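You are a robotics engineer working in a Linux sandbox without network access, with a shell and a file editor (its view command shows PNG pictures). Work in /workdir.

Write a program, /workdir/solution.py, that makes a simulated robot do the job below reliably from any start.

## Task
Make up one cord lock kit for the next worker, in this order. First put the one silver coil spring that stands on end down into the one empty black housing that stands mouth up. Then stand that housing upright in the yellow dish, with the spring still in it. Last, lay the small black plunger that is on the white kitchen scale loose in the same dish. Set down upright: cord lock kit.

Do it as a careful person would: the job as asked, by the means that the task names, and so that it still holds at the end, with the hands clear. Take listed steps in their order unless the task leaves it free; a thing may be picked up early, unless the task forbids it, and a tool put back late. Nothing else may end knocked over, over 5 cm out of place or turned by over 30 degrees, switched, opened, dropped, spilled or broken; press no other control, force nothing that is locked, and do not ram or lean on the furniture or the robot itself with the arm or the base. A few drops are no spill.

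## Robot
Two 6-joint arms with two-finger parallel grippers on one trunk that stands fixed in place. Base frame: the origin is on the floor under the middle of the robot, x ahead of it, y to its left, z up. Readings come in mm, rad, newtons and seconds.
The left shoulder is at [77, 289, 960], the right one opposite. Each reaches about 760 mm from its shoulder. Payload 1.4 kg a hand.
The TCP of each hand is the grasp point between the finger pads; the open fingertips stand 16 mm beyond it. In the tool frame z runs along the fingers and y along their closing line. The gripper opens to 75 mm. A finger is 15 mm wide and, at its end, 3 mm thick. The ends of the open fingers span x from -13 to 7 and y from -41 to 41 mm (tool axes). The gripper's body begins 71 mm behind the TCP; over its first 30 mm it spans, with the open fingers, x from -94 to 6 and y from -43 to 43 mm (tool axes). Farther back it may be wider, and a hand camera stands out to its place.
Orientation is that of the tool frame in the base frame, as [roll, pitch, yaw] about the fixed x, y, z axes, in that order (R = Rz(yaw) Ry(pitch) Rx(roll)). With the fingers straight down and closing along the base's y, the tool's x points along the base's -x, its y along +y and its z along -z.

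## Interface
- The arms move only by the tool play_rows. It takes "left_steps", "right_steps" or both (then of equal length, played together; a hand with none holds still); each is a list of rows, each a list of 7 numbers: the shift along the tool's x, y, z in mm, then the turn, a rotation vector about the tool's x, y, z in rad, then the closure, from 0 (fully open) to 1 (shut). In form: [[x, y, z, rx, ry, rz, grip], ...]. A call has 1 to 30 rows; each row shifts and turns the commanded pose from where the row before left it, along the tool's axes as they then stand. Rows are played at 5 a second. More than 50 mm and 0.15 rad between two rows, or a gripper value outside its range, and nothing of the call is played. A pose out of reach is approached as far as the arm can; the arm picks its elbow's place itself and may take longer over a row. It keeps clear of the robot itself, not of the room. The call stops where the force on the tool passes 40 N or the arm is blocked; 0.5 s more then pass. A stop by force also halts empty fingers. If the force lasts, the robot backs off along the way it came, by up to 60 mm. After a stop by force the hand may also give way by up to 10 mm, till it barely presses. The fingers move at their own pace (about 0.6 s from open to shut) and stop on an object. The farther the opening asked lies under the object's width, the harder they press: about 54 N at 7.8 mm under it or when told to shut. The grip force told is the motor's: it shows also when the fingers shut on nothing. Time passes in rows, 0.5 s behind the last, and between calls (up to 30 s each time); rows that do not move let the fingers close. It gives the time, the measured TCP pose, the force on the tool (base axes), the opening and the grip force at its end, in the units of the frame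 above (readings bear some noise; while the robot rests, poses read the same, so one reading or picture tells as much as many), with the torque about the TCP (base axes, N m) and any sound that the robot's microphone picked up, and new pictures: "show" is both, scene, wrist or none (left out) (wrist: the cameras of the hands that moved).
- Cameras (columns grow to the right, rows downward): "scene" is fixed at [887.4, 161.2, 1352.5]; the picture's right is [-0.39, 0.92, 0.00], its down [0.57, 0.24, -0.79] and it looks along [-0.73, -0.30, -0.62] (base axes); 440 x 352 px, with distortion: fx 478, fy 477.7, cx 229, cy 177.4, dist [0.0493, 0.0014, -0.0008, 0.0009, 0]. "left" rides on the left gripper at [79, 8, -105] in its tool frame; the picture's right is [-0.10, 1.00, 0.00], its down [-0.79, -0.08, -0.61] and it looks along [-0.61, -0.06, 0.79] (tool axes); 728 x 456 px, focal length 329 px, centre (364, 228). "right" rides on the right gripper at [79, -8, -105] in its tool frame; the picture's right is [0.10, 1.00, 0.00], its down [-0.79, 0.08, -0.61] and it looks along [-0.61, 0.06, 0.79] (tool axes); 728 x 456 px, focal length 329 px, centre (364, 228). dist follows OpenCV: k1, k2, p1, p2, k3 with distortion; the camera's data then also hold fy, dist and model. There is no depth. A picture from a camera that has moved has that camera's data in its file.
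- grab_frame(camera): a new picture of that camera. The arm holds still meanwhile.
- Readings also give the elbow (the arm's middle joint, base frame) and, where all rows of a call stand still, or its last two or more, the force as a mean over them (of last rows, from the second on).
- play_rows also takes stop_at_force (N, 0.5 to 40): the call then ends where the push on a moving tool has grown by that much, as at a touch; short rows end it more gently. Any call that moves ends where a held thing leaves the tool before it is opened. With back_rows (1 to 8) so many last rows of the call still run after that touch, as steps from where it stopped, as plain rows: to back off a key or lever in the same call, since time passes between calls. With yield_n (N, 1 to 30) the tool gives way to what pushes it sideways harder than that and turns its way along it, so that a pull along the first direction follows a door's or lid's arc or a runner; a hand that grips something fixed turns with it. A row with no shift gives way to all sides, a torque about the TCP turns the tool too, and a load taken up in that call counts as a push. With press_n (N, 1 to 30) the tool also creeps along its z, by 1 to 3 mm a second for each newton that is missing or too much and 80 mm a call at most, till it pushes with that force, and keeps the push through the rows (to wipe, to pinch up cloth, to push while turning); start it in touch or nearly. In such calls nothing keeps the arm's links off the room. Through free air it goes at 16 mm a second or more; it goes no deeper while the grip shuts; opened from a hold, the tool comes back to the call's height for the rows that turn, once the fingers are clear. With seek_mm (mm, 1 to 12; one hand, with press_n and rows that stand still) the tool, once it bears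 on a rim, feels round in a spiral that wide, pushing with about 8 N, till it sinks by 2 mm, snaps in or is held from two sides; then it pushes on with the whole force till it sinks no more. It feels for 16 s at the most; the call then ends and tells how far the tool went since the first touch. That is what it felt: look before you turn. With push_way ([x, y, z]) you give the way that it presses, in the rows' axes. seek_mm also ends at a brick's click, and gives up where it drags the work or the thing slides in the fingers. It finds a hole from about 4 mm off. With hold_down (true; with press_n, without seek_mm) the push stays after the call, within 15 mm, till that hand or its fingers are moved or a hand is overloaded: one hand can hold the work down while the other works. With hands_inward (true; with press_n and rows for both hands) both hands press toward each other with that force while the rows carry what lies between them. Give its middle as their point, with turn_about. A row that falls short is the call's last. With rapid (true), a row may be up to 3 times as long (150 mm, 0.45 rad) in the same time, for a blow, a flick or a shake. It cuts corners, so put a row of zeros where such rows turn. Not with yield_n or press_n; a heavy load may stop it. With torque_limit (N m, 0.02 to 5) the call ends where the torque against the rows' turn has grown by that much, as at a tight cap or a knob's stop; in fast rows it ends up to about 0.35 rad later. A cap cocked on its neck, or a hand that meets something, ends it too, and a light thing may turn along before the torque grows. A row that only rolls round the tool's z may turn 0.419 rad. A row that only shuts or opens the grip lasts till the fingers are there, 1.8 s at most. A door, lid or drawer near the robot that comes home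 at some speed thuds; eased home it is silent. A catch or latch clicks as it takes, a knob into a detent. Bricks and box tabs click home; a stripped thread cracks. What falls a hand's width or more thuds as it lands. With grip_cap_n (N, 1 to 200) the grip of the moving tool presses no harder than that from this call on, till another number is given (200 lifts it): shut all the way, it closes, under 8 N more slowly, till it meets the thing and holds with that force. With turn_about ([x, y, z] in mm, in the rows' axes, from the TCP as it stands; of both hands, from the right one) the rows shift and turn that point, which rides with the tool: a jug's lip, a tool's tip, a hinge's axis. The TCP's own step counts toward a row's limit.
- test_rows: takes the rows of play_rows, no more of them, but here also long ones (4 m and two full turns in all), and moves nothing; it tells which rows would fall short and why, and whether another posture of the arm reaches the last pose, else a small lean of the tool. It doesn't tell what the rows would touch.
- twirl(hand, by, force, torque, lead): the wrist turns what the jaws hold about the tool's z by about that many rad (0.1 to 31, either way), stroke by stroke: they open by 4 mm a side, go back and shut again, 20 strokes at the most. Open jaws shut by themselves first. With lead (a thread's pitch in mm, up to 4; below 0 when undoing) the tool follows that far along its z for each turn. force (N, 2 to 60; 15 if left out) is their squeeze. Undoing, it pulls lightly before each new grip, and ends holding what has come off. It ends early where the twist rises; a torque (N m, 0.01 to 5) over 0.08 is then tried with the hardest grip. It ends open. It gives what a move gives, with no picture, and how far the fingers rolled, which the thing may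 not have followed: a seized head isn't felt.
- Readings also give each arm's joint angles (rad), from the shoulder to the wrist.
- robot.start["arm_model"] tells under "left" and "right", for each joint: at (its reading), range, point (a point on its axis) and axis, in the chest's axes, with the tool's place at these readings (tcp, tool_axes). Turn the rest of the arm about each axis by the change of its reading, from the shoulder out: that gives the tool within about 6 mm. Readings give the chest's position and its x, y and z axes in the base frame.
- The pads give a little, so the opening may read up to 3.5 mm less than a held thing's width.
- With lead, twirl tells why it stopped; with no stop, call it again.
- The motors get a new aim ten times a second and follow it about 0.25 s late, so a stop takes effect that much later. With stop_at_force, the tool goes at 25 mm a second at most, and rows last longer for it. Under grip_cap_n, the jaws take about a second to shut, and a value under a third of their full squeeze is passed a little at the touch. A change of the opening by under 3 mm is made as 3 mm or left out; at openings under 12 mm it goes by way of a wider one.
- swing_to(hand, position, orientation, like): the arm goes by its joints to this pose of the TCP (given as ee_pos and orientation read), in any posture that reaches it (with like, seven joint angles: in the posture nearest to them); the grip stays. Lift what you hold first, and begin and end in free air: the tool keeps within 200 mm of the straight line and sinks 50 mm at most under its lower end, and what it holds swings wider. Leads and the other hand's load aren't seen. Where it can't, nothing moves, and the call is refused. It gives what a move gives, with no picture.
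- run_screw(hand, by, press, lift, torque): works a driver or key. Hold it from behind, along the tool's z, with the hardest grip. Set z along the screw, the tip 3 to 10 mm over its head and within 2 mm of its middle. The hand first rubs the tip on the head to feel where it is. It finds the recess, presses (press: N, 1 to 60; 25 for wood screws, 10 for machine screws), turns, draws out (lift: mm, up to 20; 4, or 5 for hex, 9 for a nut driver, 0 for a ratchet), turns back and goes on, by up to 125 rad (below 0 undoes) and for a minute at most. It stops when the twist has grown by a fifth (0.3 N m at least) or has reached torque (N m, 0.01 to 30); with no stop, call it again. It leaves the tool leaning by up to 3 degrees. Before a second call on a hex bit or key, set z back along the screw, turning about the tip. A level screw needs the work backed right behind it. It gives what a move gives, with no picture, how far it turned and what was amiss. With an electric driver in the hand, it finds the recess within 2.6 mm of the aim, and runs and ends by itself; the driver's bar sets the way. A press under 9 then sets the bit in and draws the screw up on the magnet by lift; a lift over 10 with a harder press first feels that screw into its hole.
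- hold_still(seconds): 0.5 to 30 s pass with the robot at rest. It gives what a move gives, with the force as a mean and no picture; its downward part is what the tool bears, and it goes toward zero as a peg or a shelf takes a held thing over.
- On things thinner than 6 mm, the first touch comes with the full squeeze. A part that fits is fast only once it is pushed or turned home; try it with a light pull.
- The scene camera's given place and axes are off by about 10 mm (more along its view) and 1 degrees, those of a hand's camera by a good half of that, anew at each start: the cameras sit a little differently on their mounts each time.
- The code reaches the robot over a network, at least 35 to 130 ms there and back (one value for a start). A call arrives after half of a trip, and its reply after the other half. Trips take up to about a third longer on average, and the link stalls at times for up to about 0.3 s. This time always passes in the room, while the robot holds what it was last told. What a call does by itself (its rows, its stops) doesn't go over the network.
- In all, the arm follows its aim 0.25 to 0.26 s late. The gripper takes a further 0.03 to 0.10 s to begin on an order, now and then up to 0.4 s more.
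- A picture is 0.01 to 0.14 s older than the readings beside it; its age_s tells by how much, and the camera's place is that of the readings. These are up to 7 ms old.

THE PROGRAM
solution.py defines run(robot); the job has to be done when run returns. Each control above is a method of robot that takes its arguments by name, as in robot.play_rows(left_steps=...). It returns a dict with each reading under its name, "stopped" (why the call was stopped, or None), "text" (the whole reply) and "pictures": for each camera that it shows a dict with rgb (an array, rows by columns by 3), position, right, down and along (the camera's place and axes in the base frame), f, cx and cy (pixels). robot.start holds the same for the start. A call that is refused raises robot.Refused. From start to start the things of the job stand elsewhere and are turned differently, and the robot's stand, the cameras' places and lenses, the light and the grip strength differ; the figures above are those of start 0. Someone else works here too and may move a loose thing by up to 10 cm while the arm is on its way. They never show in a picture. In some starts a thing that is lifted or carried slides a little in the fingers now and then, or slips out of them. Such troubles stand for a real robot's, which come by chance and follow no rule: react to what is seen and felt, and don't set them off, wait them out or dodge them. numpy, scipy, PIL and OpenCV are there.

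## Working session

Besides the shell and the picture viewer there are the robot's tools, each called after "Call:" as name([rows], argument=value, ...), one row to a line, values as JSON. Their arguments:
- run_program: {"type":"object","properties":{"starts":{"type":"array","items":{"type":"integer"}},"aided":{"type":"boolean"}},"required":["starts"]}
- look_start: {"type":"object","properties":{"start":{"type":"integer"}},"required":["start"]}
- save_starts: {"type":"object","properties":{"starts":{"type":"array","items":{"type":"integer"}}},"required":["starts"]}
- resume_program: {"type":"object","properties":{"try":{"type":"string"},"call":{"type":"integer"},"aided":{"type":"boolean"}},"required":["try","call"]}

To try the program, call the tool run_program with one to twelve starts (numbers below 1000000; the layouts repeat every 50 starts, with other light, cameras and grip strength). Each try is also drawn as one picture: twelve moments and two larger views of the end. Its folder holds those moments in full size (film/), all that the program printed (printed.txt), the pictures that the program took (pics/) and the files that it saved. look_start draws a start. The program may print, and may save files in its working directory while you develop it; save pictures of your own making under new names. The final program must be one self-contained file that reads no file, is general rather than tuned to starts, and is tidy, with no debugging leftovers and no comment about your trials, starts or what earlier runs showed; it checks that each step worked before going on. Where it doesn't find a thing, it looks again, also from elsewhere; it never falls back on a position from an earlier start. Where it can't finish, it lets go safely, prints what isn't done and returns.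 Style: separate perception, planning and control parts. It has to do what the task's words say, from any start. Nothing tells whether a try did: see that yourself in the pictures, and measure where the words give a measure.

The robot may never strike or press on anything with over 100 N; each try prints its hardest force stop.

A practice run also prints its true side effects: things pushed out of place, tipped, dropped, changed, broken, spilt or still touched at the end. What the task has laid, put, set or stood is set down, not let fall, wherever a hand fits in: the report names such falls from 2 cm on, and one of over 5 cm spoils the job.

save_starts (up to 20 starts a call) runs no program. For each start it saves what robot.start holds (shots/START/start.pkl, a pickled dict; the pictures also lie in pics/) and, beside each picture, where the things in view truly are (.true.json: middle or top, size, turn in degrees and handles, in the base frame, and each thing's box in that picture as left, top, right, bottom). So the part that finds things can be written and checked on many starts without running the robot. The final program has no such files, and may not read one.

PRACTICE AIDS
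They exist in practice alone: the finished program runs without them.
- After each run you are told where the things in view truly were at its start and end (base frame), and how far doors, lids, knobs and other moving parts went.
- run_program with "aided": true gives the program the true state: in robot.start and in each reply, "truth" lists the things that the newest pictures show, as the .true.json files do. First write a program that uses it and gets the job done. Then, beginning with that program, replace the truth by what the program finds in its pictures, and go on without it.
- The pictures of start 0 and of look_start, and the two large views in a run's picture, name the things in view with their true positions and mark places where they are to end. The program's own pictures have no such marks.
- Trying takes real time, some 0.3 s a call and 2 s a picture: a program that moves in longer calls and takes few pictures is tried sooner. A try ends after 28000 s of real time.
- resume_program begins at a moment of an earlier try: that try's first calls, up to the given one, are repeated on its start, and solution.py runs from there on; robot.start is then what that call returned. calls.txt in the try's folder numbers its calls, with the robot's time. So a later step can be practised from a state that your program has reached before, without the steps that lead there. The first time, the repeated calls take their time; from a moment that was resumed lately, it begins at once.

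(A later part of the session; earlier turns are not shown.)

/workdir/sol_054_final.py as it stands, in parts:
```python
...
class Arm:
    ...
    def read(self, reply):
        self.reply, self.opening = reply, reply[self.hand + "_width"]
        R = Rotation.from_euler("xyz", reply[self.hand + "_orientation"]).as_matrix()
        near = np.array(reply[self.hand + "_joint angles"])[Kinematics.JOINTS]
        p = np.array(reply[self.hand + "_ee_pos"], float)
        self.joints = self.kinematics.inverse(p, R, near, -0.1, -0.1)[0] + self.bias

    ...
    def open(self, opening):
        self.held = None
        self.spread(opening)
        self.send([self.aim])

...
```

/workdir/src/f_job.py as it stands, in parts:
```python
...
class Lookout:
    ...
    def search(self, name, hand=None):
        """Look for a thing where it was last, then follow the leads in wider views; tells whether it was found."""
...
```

View /workdir/runs/054_start548/film.png

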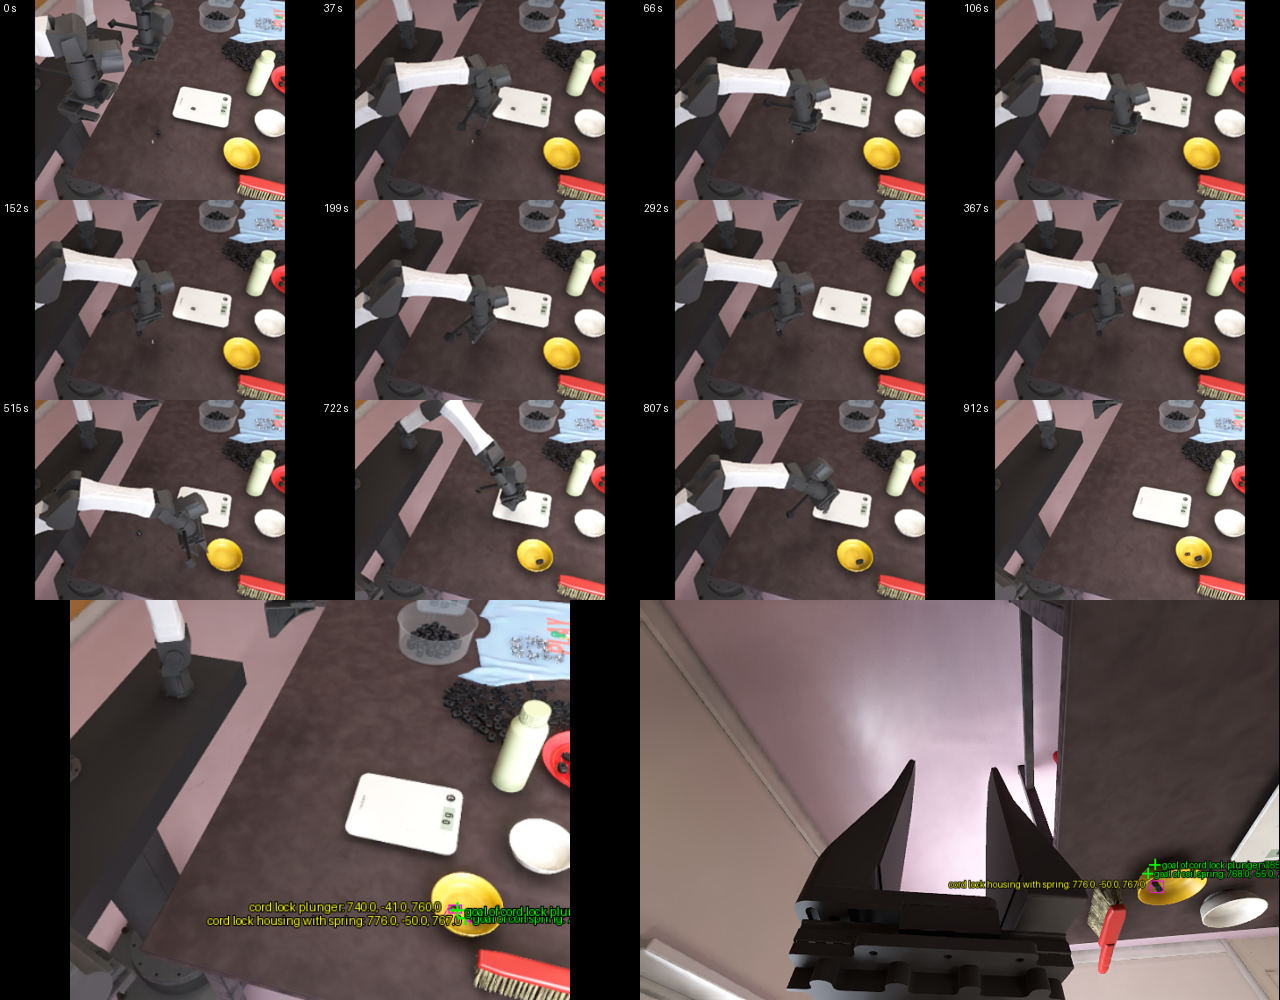

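```bash
cd /workdir; cat t89.py; ls runs/054_start548/pics/*.png | sed 's/.*\///' | tr '\n' ' '; cat > t99.py <<'E'
# crops around the yellow dish for the given picture numbers
import sys,glob,cv2,numpy as np
run=sys.argv[1]; lo,hi=int(sys.argv[2]),int(sys.argv[3]); n=6
ims=[]
for f in sorted(glob.glob(f'runs/{run}/pics/*.png')):
    k=int(f.split('/')[-1][:3])
    if not lo<=k<=hi: continue
    im=cv2.imread(f); b,g,r=cv2.split(im.astype(np.float32))
    y=((np.minimum(r,g)-b-0.6*abs(r-g))/(r+40)>0.2).astype(np.uint8)
    nn,lab,st,c=cv2.connectedComponentsWithStats(y)
    if nn<2: continue
    j=1+st[1:,4].argmax()
    if st[j,4]<1500: continue
    x0,y0,w,h=st[j,:4]; s=max(w,h)//2+5; cx,cy=x0+w//2,y0+h//2
    a=cv2.copyMakeBorder(im,400,400,400,400,0)[cy-s+400:cy+s+400,cx-s+400:cx+s+400]
    a=cv2.resize((255*(a/255.)**0.7).astype(np.uint8),(220,220),interpolation=cv2.INTER_CUBIC)
    cv2.putText(a,f.split('/')[-1][:5],(2,14),0,.5,(255,255,255),1); ims.append(a)
while len(ims)%n: ims.append(0*ims[0])
cv2.imwrite('m.png',np.vstack([np.hstack(ims[i:i+n]) for i in range(0,len(ims),n)]))
E
python t99.py 054_start548 290 470
```

```text
# crops of the housing in the last pictures of final-build runs (no rec.pkl): finds the darkest blob in the yellow
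import sys,glob,cv2,numpy as np,os
rows=[]
for run in sys.argv[1:]:
    fs=sorted(f for f in glob.glob('runs/%s/pics/*_*.png'%run) if 'scene' not in f)[-14:]
    ims=[]
    for f in fs:
        im=cv2.imread(f); b,g,r=cv2.split(im.astype(np.float32))
        yel=((np.minimum(r,g)-b-0.6*abs(r-g))/(r+40)>0.2).astype(np.uint8)
        n,l,st,ce=cv2.connectedComponentsWithStats(cv2.morphologyEx(yel,cv2.MORPH_OPEN,np.ones((5,5))))
        if n<2: continue
        k=1+st[1:,4].argmax()
        if st[k,4]<3000: continue
        c=ce[k].astype(int);w=70
        a=cv2.copyMakeBorder(im,200,200,200,200,0)[c[1]-w+200:c[1]+w+200,c[0]-w+200:c[0]+w+200]
        a=cv2.resize((255*(a/255.)**0.55).astype(np.uint8),None,fx=2,fy=2,interpolation=cv2.INTER_CUBIC)
        cv2.putText(a,run[-2:]+' '+os.path.basename(f)[:3],(2,14),0,.5,(255,0,0),1);ims.append(a)
    ims=ims[-5:]
    while len(ims)<5: ims.append(np.zeros((280,280,3),np.uint8))
    rows.append(np.hstack(ims))
cv2.imwrite('m.png',np.vstack(rows))
000_left.png 000_right.png 000_scene.png 004_right.png 006_right.png 010_right.png 014_right.png 017_right.png 020_right.png 025_right.png 027_right.png 030_right.png 032_right.png 035_right.png 037_right.png 040_right.png 042_right.png 046_right.png 049_right.png 052_right.png 055_right.png 058_right.png 061_right.png 064_right.png 067_right.png 070_right.png 085_right.png 087_right.png 090_right.png 094_right.png 098_right.png 103_right.png 108_right.png 112_right.png 114_right.png 118_right.png 120_right.png 123_right.png 125_right.png 128_right.png 130_right.png 133_right.png 135_right.png 137_right.png 141_right.png 143_right.png 145_right.png 148_right.png 150_right.png 154_right.png 157_right.png 159_right.png 161_right.png 164_right.png 166_right.png 170_right.png 173_right.png 175_right.png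 177_right.png 180_right.png 182_right.png 184_right.png 187_right.png 191_right.png 194_right.png 196_right.png 199_right.png 201_right.png 206_right.png 208_right.png 211_right.png 213_right.png 215_right.png 217_right.png 219_right.png 221_right.png 223_right.png 231_right.png 233_right.png 235_right.png 237_right.png 239_right.png 242_right.png 244_right.png 246_right.png 248_right.png 250_right.png 252_right.png 261_right.png 263_right.png 265_right.png 267_right.png 269_right.png 271_right.png 274_right.png 276_right.png 278_right.png 280_right.png 287_right.png 289_right.png 292_right.png 294_right.png 296_right.png 298_right.png 300_right.png 302_right.png 305_right.png 309_right.png 311_right.png 313_right.png 315_right.png 319_right.png 329_right.png 331_right.png 333_right.png 336_left.png 338_left.png 341_left.png 345_left.png 347_left.png 350_left.png 354_left.png 356_left.png 358_left.png 360_left.png 362_left.png 366_left.png 368_left.png 371_left.png 373_left.png 375_left.png 377_left.png 380_left.png 382_left.png 394_right.png 397_right.png 399_right.png 401_right.png 403_right.png 406_left.png 408_left.png 411_right.png 413_right.png 415_right.png 419_right.png 421_right.png 424_right.png 426_right.png 428_right.png 432_right.png 442_right.png 444_right.png 446_right.png 448_right.png 450_right.png 457_right.png 460_right.png 462_right.png 464_right.png 466_right.png 
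```

View /workdir/m.png

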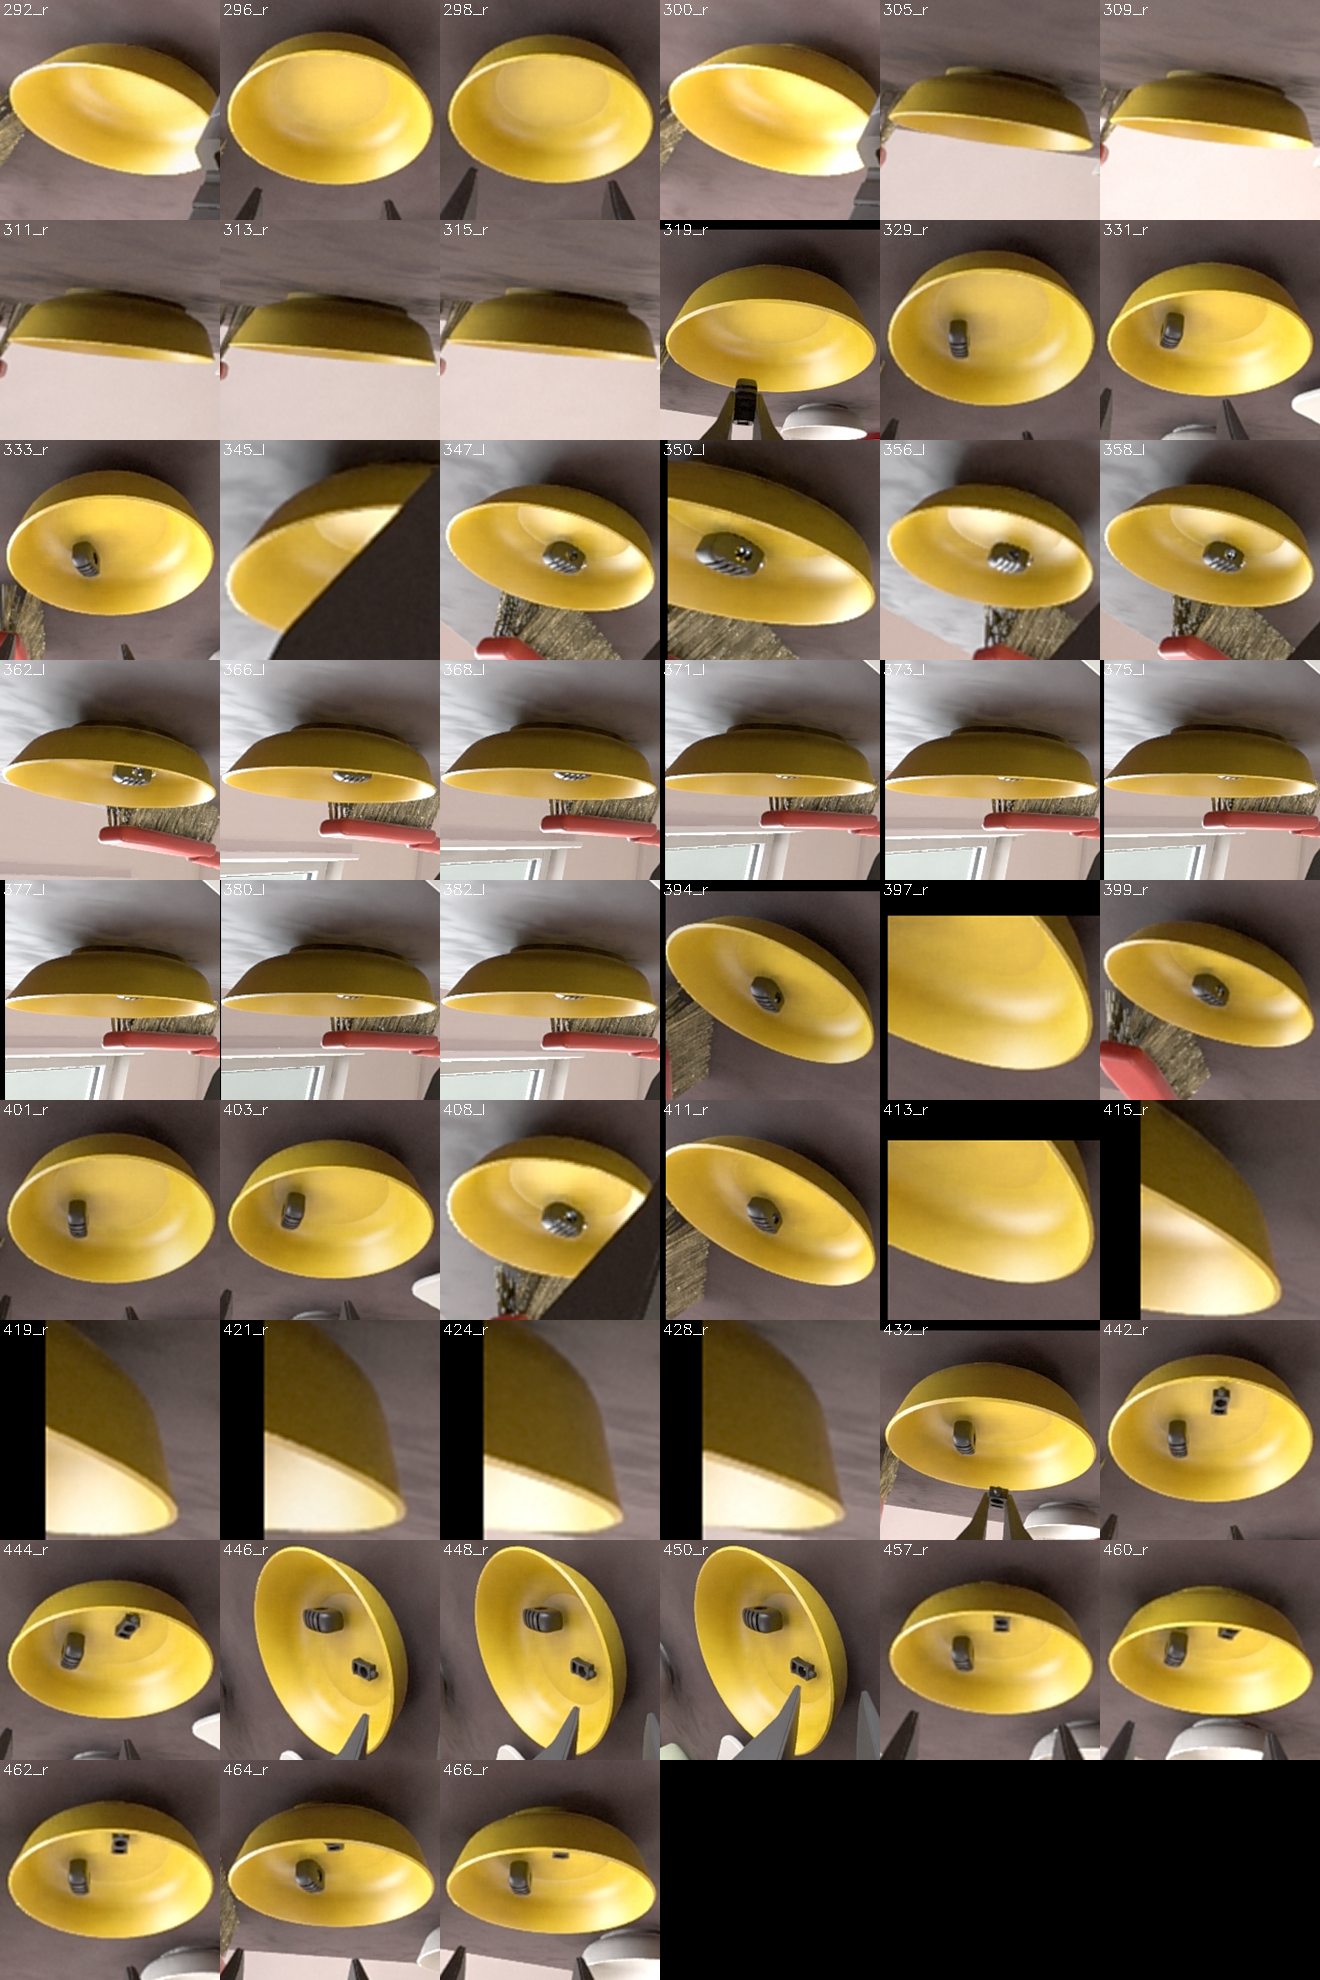

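```bash
cd /workdir; sed -n 268,290p runs/054_start548/calls.txt; cat runs/054_start548/pics/319_right.json; echo; python - <<'E'
import cv2,numpy as np
ims=[]
for k in (305,309,311,313,315,319):
    im=cv2.imread(f'/workdir/runs/054_start548/pics/{k}_right.png')
    a=im[205-70:205+70,364-70:364+70]
    a=cv2.resize((255*(a/255.)**0.55).astype(np.uint8),None,fx=3,fy=3,interpolation=cv2.INTER_CUBIC);cv2.putText(a,str(k),(2,14),0,.5,(0,255,255),1);ims.append(a)
cv2.imwrite('/workdir/m.png',np.vstack([np.hstack(ims[:3]),np.hstack(ims[3:])]))
E
grep -h "\] set \|HOUSING" runs/05[123]*/dbg.txt | cut -c1-100 | head -150 | awk '{printf "%s | ", $0} /HOUSING/{print ""}' | sed -E 's/ +/ /g' | cut -c1-420
```

```text
268 586.9 s play_rows
269 587.0 s grab_frame
270 593.1 s play_rows
271 593.2 s grab_frame
272 595.3 s play_rows
273 597.7 s play_rows
274 602.3 s play_rows
275 602.4 s grab_frame
276 603.7 s play_rows
277 610.2 s play_rows
278 611.8 s play_rows
279 613.6 s play_rows
280 614.8 s play_rows
281 617.0 s play_rows
282 618.6 s play_rows
283 621.4 s play_rows
284 621.5 s grab_frame
285 624.2 s play_rows
286 624.3 s grab_frame
287 627.7 s play_rows
288 627.8 s grab_frame
289 632.4 s play_rows
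290 635.6 s play_rows
{"position": [563.2, -145.8, 856.7], "right": [-0.4522, 0.8888, -0.075], "down": [0.0582, 0.1133, 0.9918], "along": [0.89, 0.4441, -0.103], "f": 328.6, "cx": 364.0, "cy": 228.0, "age_s": 0.088}
[81] set [2.2 1.2 1.3] | [82] set [1.4 2.0 1.2] | [82] set [1.4 2.0 1.2] | [246] HOUSING right [45.0 -0.2] | 
[270] set [0.4 1.1 2.9] | [271] set [1.2 1.6 1.2] | [272] set [ 1.1 2.8 -0.4] | [273] set [ 4.1 0.5 -0.4] | [273] set [ 4.1 0.5 -0.4] | [309] set [ 0.9 -0.5 0.2] | [310] set [ 0.8 -0.6 0.1] | [311] set [ 1.2 -1.1 -0.0] | [311] set [ 1.2 -1.1 -0.0] | [359] set [0.6 1.1 2.4] | [359] set [0.6 1.1 2.4] | [46] set [1.7 0.1 2.4] | [47] set [ 3.7 0.8 -0.4] | [48] set [ 3.3 0.9 -0.5] | [48] set [ 3.3 0.9 -0.5] | [181] HOUSIN
[204] set [2.0 0.8 5.4] | [205] set [ 1.0 0.1 -0.6] | [206] set [ 1.7 0.4 -0.6] | [206] set [ 1.7 0.4 -0.6] | [269] set [0.5 0.8 1.9] | [269] set [0.5 0.8 1.9] | [47] set [1.0 0.7 2.1] | [48] set [3.0 1.7 0.2] | [49] set [ 2.8 2.9 -2.2] | [50] set [ 2.1 3.6 -2.6] | [50] set [ 2.1 3.6 -2.6] | [194] HOUSING left [42.0 79.5] | 
[216] set [-1.6 -0.4 -1.6] | [217] set [ 0.3 -0.7 -1.4] | [218] set [ 2.6 -1.6 -1.7] | [218] set [ 2.6 -1.6 -1.7] | [257] set [-0.3 0.3 2.8] | [258] set [ 0.2 0.1 -0.2] | [258] set [ 0.2 0.1 -0.2] | [56] set [0.5 1.8 1.7] | [57] set [0.7 1.7 1.2] | [57] set [0.7 1.7 1.2] | [216] HOUSING right [42.0 -0.7] | 
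[237] set [0.5 0.1 3.3] | [238] set [2.1 0.3 0.8] | [239] set [3.6 0.6 0.3] | [239] set [3.6 0.6 0.3] | [297] set [ 0.4 -0.8 2.4] | [298] set [ 0.3 -0.8 0.4] | [299] set [ 1.6 -1.7 0.1] | [299] set [ 1.6 -1.7 0.1] | [347] set [1.3 0.1 1.3] | [347] set [1.3 0.1 1.3] | [48] set [1.2 1.5 2.0] | [49] set [3.5 3.3 1.3] | [49] set [3.5 3.3 1.3] | [164] HOUSING right [45.0 0.2] | 
[186] set [-0.1 1.1 2.6] | [187] set [1.0 1.6 2.0] | [187] set [1.0 1.6 2.0] | [243] set [ 0.3 -0.0 -0.1] | [244] set [ 0.4 -0.1 -0.2] | [245] set [ 0.7 -0.3 -0.5] | [245] set [ 0.7 -0.3 -0.5] | [294] set [-0.1 -0.8 3.3] | [295] set [-0.8 -0.8 -2.6] | [295] set [-0.8 -0.8 -2.6] | [54] set [0.0 1.5 2.1] | [55] set [3.0 2.4 2.0] | [55] set [3.0 2.4 2.0] | [180] HOUSING right [45.0 -0.4] | 
[205] set [-0.3 -0.3 4.5] | [206] set [0.8 0.8 4.2] | [206] set [0.8 0.8 4.2] | [266] set [ 1.9 -1.1 1.0] | [266] set [ 1.9 -1.1 1.0] | [49] set [-0.2 0.3 0.7] | [50] set [-0.6 0.1 -0.5] | [51] set [-0.5 0.1 -0.7] | [51] set [-0.5 0.1 -0.7] | [132] HOUSING right [12.0 -0.2] | 
[154] set [1.4 0.1 2.2] | [155] set [ 1.2 0.0 -0.7] | [156] set [ 1.5 0.9 -0.6] | [156] set [ 1.5 0.9 -0.6] | [223] set [-0.1 0.3 -0.2] | [223] set [-0.1 0.3 -0.2] | [49] set [0.3 0.5 0.8] | [50] set [ 0.6 0.5 -0.9] | [51] set [ 0.7 0.5 -1.1] | [51] set [ 0.7 0.5 -1.1] | [128] HOUSING right [21.0 -0.2] | 
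[150] set [-0.1 -0.0 2.2] | [151] set [3.1 1.0 2.0] | [151] set [3.1 1.0 2.0] | [191] set [-0.1 -0.4 1.0] | [191] set [-0.1 -0.4 1.0] | [87] set [-1.4 -0.8 0.3] | [88] set [-1.3 -0.7 0.1] | [89] set [-1.2 -0.8 -0.1] | [89] set [-1.2 -0.8 -0.1] | [192] set [-0.7 0.4 -0.4] | [193] set [-0.4 0.1 -1.5] | [194] set [-0.4 0.4 -1.7] | [194] set [-0.4 0.4 -1.7] | [213] HOUSING right [30.0 -0.9] | 
[234] set [0.7 0.7 1.2] | [235] set [ 1.2 0.8 -1.7] | [236] set [ 2.8 0.5 -1.7] | [236] set [ 2.8 0.5 -1.7] | [277] set [-1.5 -0.9 -1.9] | [277] set [-1.5 -0.9 -1.9] | [52] set [ 0.4 -0.4 -0.0] | [53] set [ 1.3 2.2 -0.1] | [54] set [ 5.9 2.9 -0.2] | [54] set [ 5.9 2.9 -0.2] | [189] HOUSING right [39.0 0.6] | 
[210] set [0.8 0.1 3.7] | [211] set [ 0.7 -0.0 1.2] | [212] set [2.8 0.7 0.9] | [212] set [2.8 0.7 0.9] | [273] set [ 1.5 -0.7 1.6] | [273] set [ 1.5 -0.7 1.6] | [55] set [-0.2 -0.0 1.7] | [56] set [-0.2 -0.0 1.4] | [56] set [-0.2 -0.0 1.4] | [264] HOUSING right [42.0 -0.8] | 
[284] set [0.8 0.1 4.1] | [285] set [1.2 0.1 1.0] | [286] set [ 2.6 0.8 -0.1] | [286] set [ 2.6 0.8 -0.1] | [342] set [-0.5 -0.2 0.3] | [343] set [ 2.9 -0.6 -0.3] | [344] set [ 2.9 -0.5 -0.5] | [344] set [ 2.9 -0.5 -0.5] | [392] set [0.2 0.2 0.6] | [392] set [0.2 0.2 0.6] | [49] set [-0.5 0.3 0.1] | [50] set [-0.1 -0.1 -0.8] | [51] set [-0.3 -0.3 -1.1] | [51] set [-0.3 -0.3 -1.1] | [132] HOUSING left [21.0 -0.3] | 
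[154] set [-0.9 -0.0 0.2] | [155] set [ 1.1 -1.2 0.2] | [156] set [ 2.0 -1.4 -0.3] | [156] set [ 2.0 -1.4 -0.3] | [197] set [-0.4 -0.3 0.5] | [197] set [-0.4 -0.3 0.5] | [50] set [ 0.4 -0.0 0.8] | [51] set [ 0.3 -0.3 -0.1] | 
```

View /workdir/m.png

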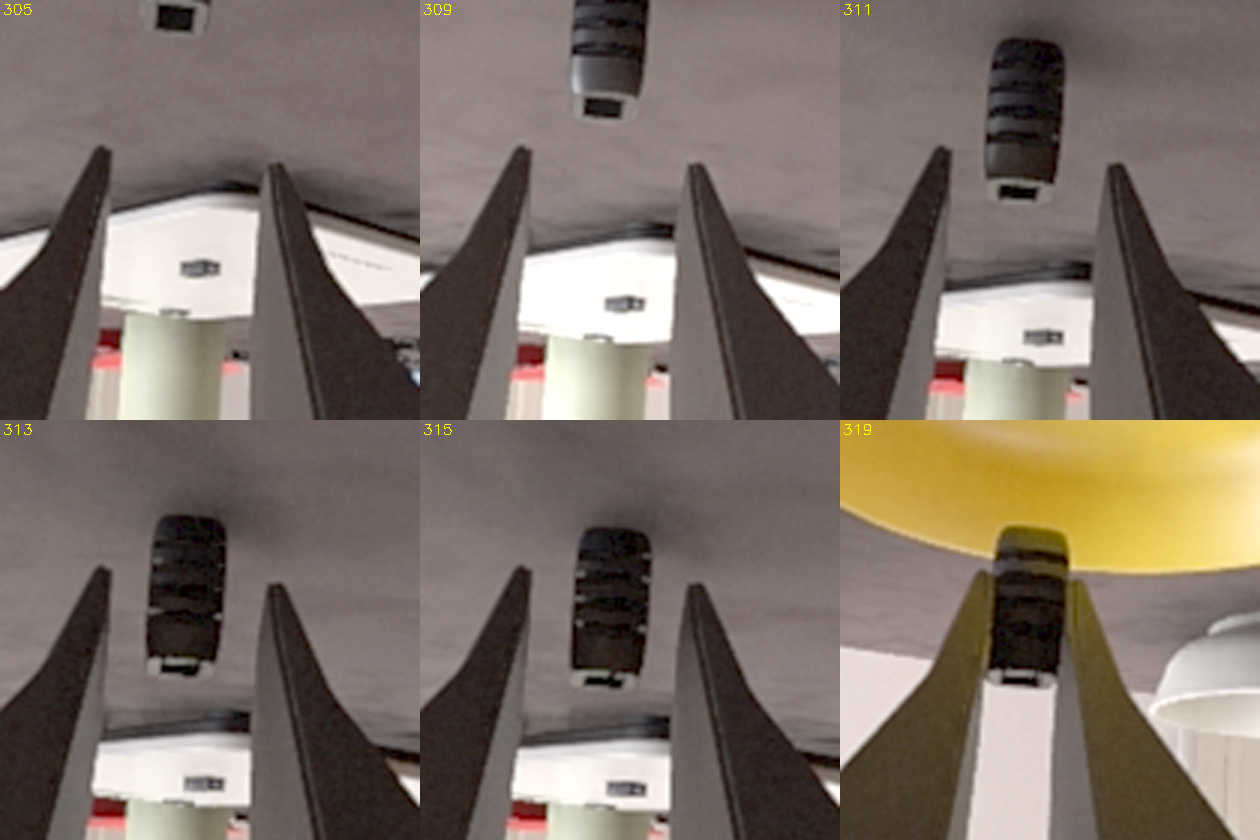

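```bash
cd /workdir; cat > solution.py <<'E'
import numpy as np
def show(r, tag):
    T={t["name"]:t for t in r.get("truth",[])}
    print(tag, r["right_ee_pos"], r["right_orientation"], r["right_width"], r["right_contact_force"])
    for n in T:
        if "housing" in n or "dish" in n: print("   ", n, T[n].get("centre",T[n].get("top")), T[n].get("yaw"), T[n].get("tilt"))
def run(robot):
    r=dict(robot.start); r.update(robot.grab_frame(camera="right")); show(r,"at")
    r=robot.play_rows(right_steps=[[0]*6+[1-21/75]]*2, show="wrist"); show(r,"opened")
    r=robot.play_rows(right_steps=[[0]*6+[1-21/75]]*4, show="wrist"); show(r,"later")
E
```

```text
(no output)
```

Call:
resume_program(try="054_start548", call=279, aided=true)

```text
start 548: the program ran to its end; ended at 616 s after 3 calls; force stops 0; side effects: yellow dish was pushed out of place; picture: runs/055_start548/film.png
truly, at the start (base frame, mm): coil spring middle [469.0, -61.0, 758.0], turned -159.0 degrees; housing pocket top [480.0, -19.0, 752.0], turned -7.0 degrees; cord lock housing with spring middle [480.0, -19.0, 762.0], turned -7.0 degrees; yellow dish top [782.0, -37.0, 757.0], turned -177.0 degrees; cord lock plunger middle [585.0, 120.0, 771.0], turned 90.0 degrees; kitchen scale middle [619.0, 150.0, 759.0], turned 90.0 degrees; kitchen scale tare button middle [705.0, 205.0, 769.0], slid to -0.0 (shut 0.0, open 2.0)
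truly, at the end (base frame, mm): coil spring middle [696.0, -87.0, 768.0], turned 156.0 degrees; housing pocket top [696.0, -87.0, 759.0], turned 20.0 degrees; cord lock housing with spring middle [696.0, -87.0, 769.0], turned 20.0 degrees; cord lock plunger middle [585.0, 120.0, 771.0], turned 90.0 degrees; yellow parts dish middle [695.0, -67.0, 769.0], turned -173.0 degrees; hand brush middle [919.0, -140.0, 789.0], turned -180.0 degrees; kitchen scale middle [619.0, 150.0, 759.0], turned 90.0 degrees; white parts dish middle [880.0, 120.0, 769.0], turned 90.0 degrees; kitchen scale tare button middle [705.0, 205.0, 769.0], slid to -0.0 (shut 0.0, open 2.0); green drinking bottle middle [819.0, 300.0, 849.0], turned 90.0 degrees; bottle cap middle [819.0, 300.0, 940.0], turned 90.0 degrees
truly, parts that move: kitchen scale tare button slides from 0 (shut) to 2 (open) mm: -0 at the start, -0 to -0 on the way, -0 at the end
at [687.6, -86.0, 797.8] [-3.135, 0.826, -2.737] 11.2 [-0.2, -0.5, -0.3]
    housing pocket [696.0, -87.0, 763.0] 20.0 None
    cord lock housing with spring [696.0, -87.0, 772.0] 20.0 1
    yellow dish [695.0, -67.0, 757.0] -173.0 None
    yellow parts dish [695.0, -67.0, 769.0] -173.0 0
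    white parts dish [880.0, 120.0, 769.0] 90.0 0
opened [687.9, -86.0, 797.6] [-3.135, 0.827, -2.737] 21.2 [0.9, 0.8, 1.3]
    housing pocket [696.0, -87.0, 759.0] 20.0 None
    cord lock housing with spring [696.0, -87.0, 769.0] 20.0 0
    yellow dish [695.0, -67.0, 757.0] -173.0 None
    yellow parts dish [695.0, -67.0, 769.0] -173.0 0
    white parts dish [880.0, 120.0, 769.0] 90.0 0
later [687.8, -86.0, 797.5] [-3.134, 0.827, -2.735] 21.2 [1.8, 1.1, 0.5]
    housing pocket [696.0, -87.0, 759.0] 20.0 None
    cord lock housing with spring [696.0, -87.0, 769.0] 20.0 0
    yellow dish [695.0, -67.0, 757.0] -173.0 None
    yellow parts dish [695.0, -67.0, 769.0] -173.0 0
    white parts dish [880.0, 120.0, 769.0] 90.0 0
```

```bash
cd /workdir; cat > solution.py <<'E'
import numpy as np
from scipy.spatial.transform import Rotation
def show(r, tag):
    T={t["name"]:t for t in r.get("truth",[])}
    print(tag, r["clock"], r["right_ee_pos"], r["right_orientation"], r["right_width"], r["right_joint angles"])
    for n in T:
        if "lock housing" in n: print("   ", n, T[n].get("centre",T[n].get("top")), T[n].get("yaw"), T[n].get("tilt"))
def run(robot):
    c=1-21/75
    print(list(robot.start))
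    r=robot.play_rows(right_steps=[[0]*6+[c]]*2); show(r,"opened")
    R=Rotation.from_euler("xyz",r["right_orientation"]).as_matrix()
    up=R.T@np.array([0,0,1.])
    r.update(robot.grab_frame(camera="right")); show(r,"look")
    for k in range(4):
        r=robot.play_rows(right_steps=[list(map(float,up*10))+[0,0,0,c]]+[[0]*6+[c]], show="wrist"); show(r,"up")
E
```

```text
(no output)
```

Call:
resume_program(try="054_start548", call=279, aided=true)

```text
start 548: the program ran to its end; ended at 619 s after 6 calls; force stops 0; side effects: yellow dish was pushed out of place; picture: runs/056_start548/film.png
truly, at the start (base frame, mm): coil spring middle [469.0, -61.0, 758.0], turned -159.0 degrees; housing pocket top [480.0, -19.0, 752.0], turned -7.0 degrees; cord lock housing with spring middle [480.0, -19.0, 762.0], turned -7.0 degrees; yellow dish top [782.0, -37.0, 757.0], turned -177.0 degrees; cord lock plunger middle [585.0, 120.0, 771.0], turned 90.0 degrees; kitchen scale middle [619.0, 150.0, 759.0], turned 90.0 degrees; kitchen scale tare button middle [705.0, 205.0, 769.0], slid to -0.0 (shut 0.0, open 2.0)
truly, at the end (base frame, mm): housing pocket top [708.0, -84.0, 767.0], turned -151.0 degrees; cord lock housing with spring middle [716.0, -80.0, 767.0], turned -151.0 degrees; yellow dish top [695.0, -67.0, 757.0], turned -173.0 degrees; cord lock plunger middle [585.0, 120.0, 771.0], turned 90.0 degrees; yellow parts dish middle [695.0, -67.0, 769.0], turned -173.0 degrees; hand brush middle [919.0, -140.0, 789.0], turned -180.0 degrees; kitchen scale middle [619.0, 150.0, 759.0], turned 90.0 degrees; white parts dish middle [880.0, 120.0, 769.0], turned 90.0 degrees; kitchen scale tare button middle [705.0, 205.0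, 769.0], slid to -0.0 (shut 0.0, open 2.0); green drinking bottle middle [819.0, 300.0, 849.0], turned 90.0 degrees; bottle cap middle [819.0, 300.0, 940.0], turned 90.0 degrees
truly, parts that move: kitchen scale tare button slides from 0 (shut) to 2 (open) mm: -0 at the start, -0 to -0 on the way, -0 at the end
['stopped', 'text', 'clock', 'left_ee_pos', 'left_orientation', 'left_contact_force', 'left_mean force', 'left_ft_torque', 'left_width', 'left_finger_force', 'left_joint angles', 'left_elbow', 'right_ee_pos', 'right_orientation', 'right_contact_force', 'right_mean force', 'right_ft_torque', 'right_width', 'right_finger_force', 'right_joint angles', 'right_elbow', "right joints allow a turn about the tool's z of", 'chest position', 'chest axes', 'truth', 'pictures', 'arm_model']
opened 614.8 [687.9, -86.0, 797.6] [-3.135, 0.827, -2.737] 21.2 [0.318, 1.241, 0.0, 0.78, 0.295, 1.515, -0.059]
    cord lock housing with spring [716.0, -80.0, 767.0] -151.0 92
look 614.8 [687.9, -86.0, 797.6] [-3.135, 0.827, -2.737] 21.2 [0.318, 1.241, 0.0, 0.78, 0.295, 1.515, -0.059]
    cord lock housing with spring [716.0, -80.0, 767.0] -151.0 92
up 615.9 [685.5, -86.5, 796.3] [-3.134, 0.815, -2.737] 21.2 [0.319, 1.239, 0.0, 0.78, 0.307, 1.515, -0.059]
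    cord lock housing with spring [716.0, -80.0, 767.0] -151.0 92
up 616.9 [680.2, -88.3, 794.4] [-3.138, 0.79, -2.738] 21.2 [0.318, 1.236, 0.0, 0.784, 0.335, 1.513, -0.059]
    cord lock housing with spring [716.0, -80.0, 767.0] -151.0 92
up 618.0 [683.6, -88.2, 808.9] [-3.138, 0.799, -2.739] 21.2 [0.318, 1.225, 0.0, 0.75, 0.368, 1.513, -0.059]
    cord lock housing with spring [716.0, -80.0, 767.0] -151.0 92
up 619.0 [682.5, -87.7, 817.9] [-3.138, 0.795, -2.739] 21.2 [0.318, 1.213, 0.0, 0.737, 0.396, 1.513, -0.059]
    cord lock housing with spring [716.0, -80.0, 767.0] -151.0 92
```

```bash
cd /workdir; cat > t100.py <<'E'
import glob,re,sys,numpy as np
rows=[]
for f in sorted(sum((glob.glob('runs/%s*/dbg.txt'%a) for a in sys.argv[1:]),[])):
    L=open(f).read().split('\n'); held=None; kind=None; seq=[]
    for i,l in enumerate(L):
        if '] gripped' in l: held=l.split()[2]; seq=[]
        m=re.search(r'\] (TURN \w+|HOUSING|PLUNGER) (\w+) \[?([\d.]+)',l)
        if m: kind=(m.group(1),m.group(3))
        if '] set [' in l:
            v=[float(x) for x in re.findall(r'-?\d+\.\d',l.split('set')[1])]
            if seq and v==seq[-1] and 'truth' in L[i+1]:
                k='H' if held=='housing' else 'P'
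                t=[re.search(k+r'\[\s*(\S+)\s+(\S+)\s+(\S+)\] y\S+ t(\S+)',x) for x in L[i+1:i+3]]
                if held=='housing' and t[0]:
                    z=float(t[0].group(3))-(769 if kind[0]=='HOUSING' else 762)
                    print(f[5:-8].ljust(13),kind[0][:4],kind[1].rjust(4),'z',int(z),'tilt',t[0].group(4),'|',' '.join('%.1f'%s[2] for s in seq).ljust(22),'xy %.1f'%np.hypot(*seq[-1][:2]))
                seq=[]
            else: seq.append(v)
E
python t100.py 03 04 05 > o1.txt; wc -l o1.txt; awk '$5>0' o1.txt; echo; awk '$7>4' o1.txt; echo; awk '$5<=0{print $2,$(NF-2)}' o1.txt | python -c "
import sys,numpy as np
R=[l.split() for l in sys.stdin]
for k in ('HOUS','TURN'):
    v=np.array([float(r[1]) for r in R if r[0]==k]);print(k,len(v),np.percentile(v,[0,5,25,50,75,95,100]))"
```

```text
5 o1.txt
043_start12   TURN 0.00 z 2 tilt 1 | 1.3 0.8                xy 2.3


HOUS 2 [-3.    -2.995 -2.975 -2.95  -2.925 -2.905 -2.9  ]
TURN 2 [-1.4  -1.33 -1.05 -0.7  -0.35 -0.07  0.  ]Traceback (most recent call last):
  File "/workdir/t100.py", line 15, in <module>
    z=float(t[0].group(3))-(769 if kind[0]=='HOUSING' else 762)
                                   ~~~~^^^
TypeError: 'NoneType' object is not subscriptable
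```

```bash
cd /workdir; sed -i 's/if held==.housing. and t\[0\]:/if held=="housing" and t[0] and kind:/' t100.py; grep -c "" runs/0[2345]*/dbg.txt | wc -l; python t100.py 04 05 > o1.txt; cat o1.txt; grep -A4 "\] set " runs/053_start400/dbg.txt | grep -v " mv " | cut -c1-200 | head -20
```

```text
169
043_start10   TURN 6.00 z 0 tilt 0 | -0.5 -1.3 -1.4         xy 0.5
043_start10   HOUS  6.0 z -7 tilt 1 | -0.1 -1.1 -2.9 -2.9    xy 2.8
043_start10   HOUS  6.0 z 0 tilt 1 | -1.8 -2.7 -2.8 -3.0    xy 1.1
043_start12   TURN 0.00 z 0 tilt 0 | 0.7 0.3 0.0            xy 0.7
043_start12   TURN 0.00 z 2 tilt 1 | 1.3 0.8                xy 2.3
043_start19   TURN 0.00 z 0 tilt 1 | 0.7 0.6                xy 0.6
043_start19   TURN 0.00 z 0 tilt 0 | -0.5 -1.4 -1.7         xy 1.6
043_start19   TURN 0.00 z 0 tilt 1 | 0.4 -1.2 -1.3          xy 0.7
043_start19   HOUS 36.0 z 0 tilt 1 | 4.0 1.7 -0.5 -1.5      xy 4.1
043_start2    TURN 0.00 z 0 tilt 0 | 1.9 -0.8 -0.8          xy 1.3
043_start2    HOUS 33.0 z 0 tilt 1 | 1.8 -1.1 -1.3          xy 1.6
043_start20   TURN 0.00 z 0 tilt 0 | 0.8 -0.3 -0.4          xy 1.4
043_start20   HOUS 30.0 z -7 tilt 0 | 0.5 -1.9 -2.1          xy 0.8
043_start20   HOUS 30.0 z 0 tilt 1 | 0.5 1.1                xy 4.6
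043_start3    TURN 0.00 z 0 tilt 1 | 1.3 -0.5 -1.0          xy 2.3
043_start3    HOUS 36.0 z -7 tilt 0 | 2.0 -0.7 -1.1          xy 0.6
043_start3    HOUS 36.0 z 0 tilt 0 | 1.7 -0.4 -0.4          xy 1.1
043_start5    TURN 0.00 z 0 tilt 0 | 1.8 1.2                xy 0.4
043_start5    TURN 0.00 z 0 tilt 1 | 0.9 0.5                xy 0.9
043_start5    TURN 0.00 z 0 tilt 0 | 0.7 -0.7 -0.8          xy 0.4
043_start5    TURN 0.00 z 7 tilt 1 | 0.0 -1.8 -2.1          xy 0.2
044_start1    TURN 0.00 z 0 tilt 1 | 0.4 0.2 0.0            xy 1.7
044_start1    TURN 0.00 z 0 tilt 1 | 2.0 -0.4 -0.6          xy 1.4
044_start1    HOUS 12.0 z 0 tilt 6 | 2.4 2.1                xy 1.5
044_start15   TURN 0.00 z 0 tilt 0 | 0.8 -0.5 -0.8          xy 0.6
044_start15   HOUS 21.0 z -7 tilt 1 | -0.6 -1.8 -2.4         xy 1.1
044_start15   HOUS 21.0 z 0 tilt 0 | 2.0 0.9                xy 0.5
044_start20   TURN 0.00 z 0 tilt 0 | 0.7 0.4 0.2            xy 4.1
044_start20   HOUS 30.0 z -7 tilt 0 | 1.8 -3.0 -3.3 -3.5     xy 0.1
044_start20   HOUS 30.0 z 0 tilt 1 | 2.7 -0.1 -0.4          xy 1.8
044_start23   TURN 9.00 z 0 tilt 0 | 2.0 0.6 0.5            xy 0.7
044_start23   TURN 9.00 z 0 tilt 0 | 0.3 -0.1 0.0           xy 1.0
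044_start23   TURN 0.00 z 0 tilt 0 | 2.9 -0.3 -0.2          xy 1.2
044_start23   HOUS 15.0 z 0 tilt 0 | 0.4 -0.7 -1.3          xy 1.4
044_start28   TURN 0.00 z 0 tilt 1 | 0.8 -0.4 -0.8          xy 1.9
044_start28   TURN 0.00 z 0 tilt 1 | 1.1 -0.6 -0.6          xy 0.6
044_start28   TURN 0.00 z 0 tilt 0 | -0.4 -0.5 -0.7         xy 1.9
044_start28   HOUS 18.0 z 0 tilt 2 | 1.5 -1.2 -1.4          xy 1.0
044_start32   TURN 0.00 z 0 tilt 0 | 3.0 -0.5 -0.7          xy 1.1
044_start32   TURN 0.00 z 0 tilt 1 | 3.2 3.0                xy 0.6
044_start32   TURN 0.00 z 7 tilt 1 | 1.9 -0.8 -1.8          xy 1.0
044_start34   TURN 0.00 z 0 tilt 0 | -0.6 -0.6 -0.9         xy 1.8
044_start34   HOUS 33.0 z -7 tilt 1 | 1.7 1.6                xy 0.9
044_start34   HOUS 33.0 z 0 tilt 1 | 6.0 2.0 -0.0 -0.0      xy 5.8
044_start8    TURN 0.00 z 0 tilt 0 | 0.9 -0.9 -1.0          xy 1.2
044_start8    HOUS 39.0 z 1 tilt 1 | 0.1 0.6                xy 3.3
048_start48   TURN 9.00 z 0 tilt 1 | 1.1 0.8                xy 1.6
048_start98   TURN 9.00 z 0 tilt 1 | 1.4 1.2                xy 2.2
051_start148  TURN 9.00 z 0 tilt 1 | 1.3 1.2                xy 2.4
051_start148  HOUS 45.0 z 0 tilt 1 | 2.9 1.2 -0.4 -0.4      xy 4.1
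051_start409  TURN 0.00 z 0 tilt 1 | 2.4 -0.4 -0.5          xy 3.4
051_start409  HOUS 39.0 z 0 tilt 0 | 5.4 -0.6 -0.6          xy 1.7
051_start417  TURN 0.00 z 0 tilt 1 | 2.1 0.2 -2.2 -2.6      xy 4.2
051_start417  HOUS 42.0 z 0 tilt 0 | -1.6 -1.4 -1.7         xy 3.1
051_start98   TURN 9.00 z 0 tilt 0 | 1.7 1.2                xy 1.8
051_start98   HOUS 42.0 z 0 tilt 1 | 3.3 0.8 0.3            xy 3.6
052_start414  TURN 0.00 z 2 tilt 1 | 2.0 1.3                xy 4.8
052_start414  HOUS 45.0 z 0 tilt 1 | 2.6 2.0                xy 1.9
052_start416  TURN 45.00 z 0 tilt 0 | 2.1 2.0                xy 3.8
052_start416  HOUS 45.0 z 0 tilt 0 | 4.5 4.2                xy 1.1
052_start425  TURN 0.00 z 0 tilt 0 | 0.7 -0.5 -0.7          xy 0.5
052_start425  HOUS 12.0 z 0 tilt 1 | 2.2 -0.7 -0.6          xy 1.7
052_start436  TURN 0.00 z 0 tilt 0 | 0.8 -0.9 -1.1          xy 0.9
052_start436  HOUS 21.0 z 0 tilt 2 | 2.2 2.0                xy 3.3
052_start438  TURN 0.00 z 0 tilt 1 | 0.3 0.1 -0.1           xy 1.4
052_start438  TURN 0.00 z 0 tilt 0 | -0.4 -1.5 -1.7         xy 0.6
052_start438  HOUS 30.0 z 0 tilt 0 | 1.2 -1.7 -1.7          xy 2.8
052_start443  TURN 45.00 z 0 tilt 1 | -0.0 -0.1 -0.2         xy 6.6
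052_start443  HOUS 39.0 z 0 tilt 1 | 3.7 1.2 0.9            xy 2.9
052_start448  TURN 12.00 z 0 tilt 0 | 1.7 1.4                xy 0.2
052_start448  HOUS 42.0 z 1 tilt 1 | 4.1 1.0 -0.1           xy 2.7
052_start449  TURN 0.00 z 0 tilt 0 | 0.1 -0.8 -1.1          xy 0.4
052_start449  HOUS 21.0 z 0 tilt 1 | 0.2 0.2 -0.3           xy 2.4
053_start400  TURN 0.00 z 0 tilt 1 | 0.8 -0.1 -0.3          xy 0.4
053_start400  HOUS  3.0 z 0 tilt 1 | -0.9 -0.9 -1.1         xy 4.1
053_start404  TURN 0.00 z 0 tilt 1 | -0.1 -0.0 -0.3         xy 0.2
053_start404  HOUS 27.0 z 0 tilt 1 | 0.5 -1.0 -2.2          xy 1.7
053_start406  TURN 0.00 z 0 tilt 1 | 1.5 -0.2 -0.5          xy 0.8
053_start406  HOUS 39.0 z 0 tilt 1 | 4.8 -0.3 -2.7 -2.4     xy 3.9
053_start407  TURN 0.00 z 0 tilt 0 | -0.3 -0.6 -0.8         xy 1.8
053_start407  HOUS 42.0 z 0 tilt 2 | 0.6 -1.1 -1.7          xy 0.4
053_start411  TURN 18.00 z 0 tilt 3 | -0.3 0.1 -0.5          xy 2.8
053_start411  HOUS 33.0 z 0 tilt 1 | 3.2 0.2 0.1            xy 2.4
053_start418  TURN 0.00 z 0 tilt 1 | 1.0 0.9                xy 0.8
053_start418  HOUS 27.0 z 0 tilt 0 | 1.5 -0.9 -1.1          xy 1.7
053_start421  TURN 0.00 z 0 tilt 0 | 0.4 0.2 0.1            xy 0.1
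053_start421  HOUS 36.0 z 0 tilt 1 | 1.9 -0.6 -0.7          xy 3.3
[50] set [ 0.4 -0.0  0.8]
[51] set [ 0.3 -0.3 -0.1]
[52] set [ 0.3 -0.3 -0.3]
[52] set [ 0.3 -0.3 -0.3]
[53]     truth D[ 511.0 -135.0  757.0] y-19.0 tNone S[368.0  -2.0 758.0] y-159.0 t0 H[ 412.0 -136.0  762.0] y-156.0 t1 P[416.0  92.0 771.0] y90.0 t90
[55]     truth D[ 511.0 -135.0  757.0] y-19.0 tNone S[368.0  -2.0 758.0] y-159.0 t0 H[ 412.0 -137.0  762.0] y-156.0 t0 P[416.0  92.0 771.0] y90.0 t90
--
[219] set [-1.5 -0.2 -0.9]
[220] set [ 3.3  0.2 -0.9]
[221] set [ 3.6  2.0 -1.1]
[221] set [ 3.6  2.0 -1.1]
[222]     truth D[ 512.0 -135.0  757.0] y-19.0 tNone S[ 515.0 -150.0  768.0] y-161.0 t1 H[ 515.0 -150.0  769.0] y-161.0 t1 P[416.0  92.0 771.0] y90.0 t90
[224]     truth D[ 512.0 -135.0  757.0] y-19.0 tNone S[ 516.0 -150.0  768.0] y-161.0 t0 H[ 515.0 -150.0  769.0] y-161.0 t0 P[416.0  92.0 771.0] y90.0 t90
--
[262] set [0.7 0.6 2.2]
[262] set [0.7 0.6 2.2]
[263]     truth D[ 512.0 -135.0  757.0] y-19.0 tNone H[ 515.0 -150.0  769.0] y-161.0 t0 P[ 499.0 -123.0  765.0] y109.0 t89
[265]     truth D[ 512.0 -135.0  757.0] y-19.0 tNone H[ 515.0 -150.0  769.0] y-161.0 t0 P[ 497.0 -124.0  760.0] y106.0 t90
```

```bash
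cd /workdir; cat > solution.py <<'E'
import numpy as np
from scipy.spatial.transform import Rotation
def show(r, tag):
    T={t["name"]:t for t in r.get("truth",[])}
    h=T.get("cord lock housing with spring",{}); d=T.get("yellow dish",{})
    print(tag, r["right_ee_pos"], r["right_orientation"][1], r["right_width"], r.get("right_mean force"), "H",h.get("centre"),h.get("tilt"),"D",d.get("top"))
def run(robot):
    r=robot.start
    R=Rotation.from_euler("xyz",r["right_orientation"]).as_matrix()
    up=R.T@np.array([0,0,1.])
    def go(dz,c,tag):
        n=max(1,int(abs(dz)/4+.9))
        r=robot.play_rows(right_steps=[list(map(float,up*dz/n))+[0,0,0,c]]*n+[[0]*6+[c]]*4, show="wrist"); show(r,tag); return r
    for k in range(6): go(-3,1,"down")
    go(0,1-21/75,"open")
    go(10,1-21/75,"up")
    go(10,1-21/75,"up")
    go(20,1-21/75,"up")
E
```

```text
(no output)
```

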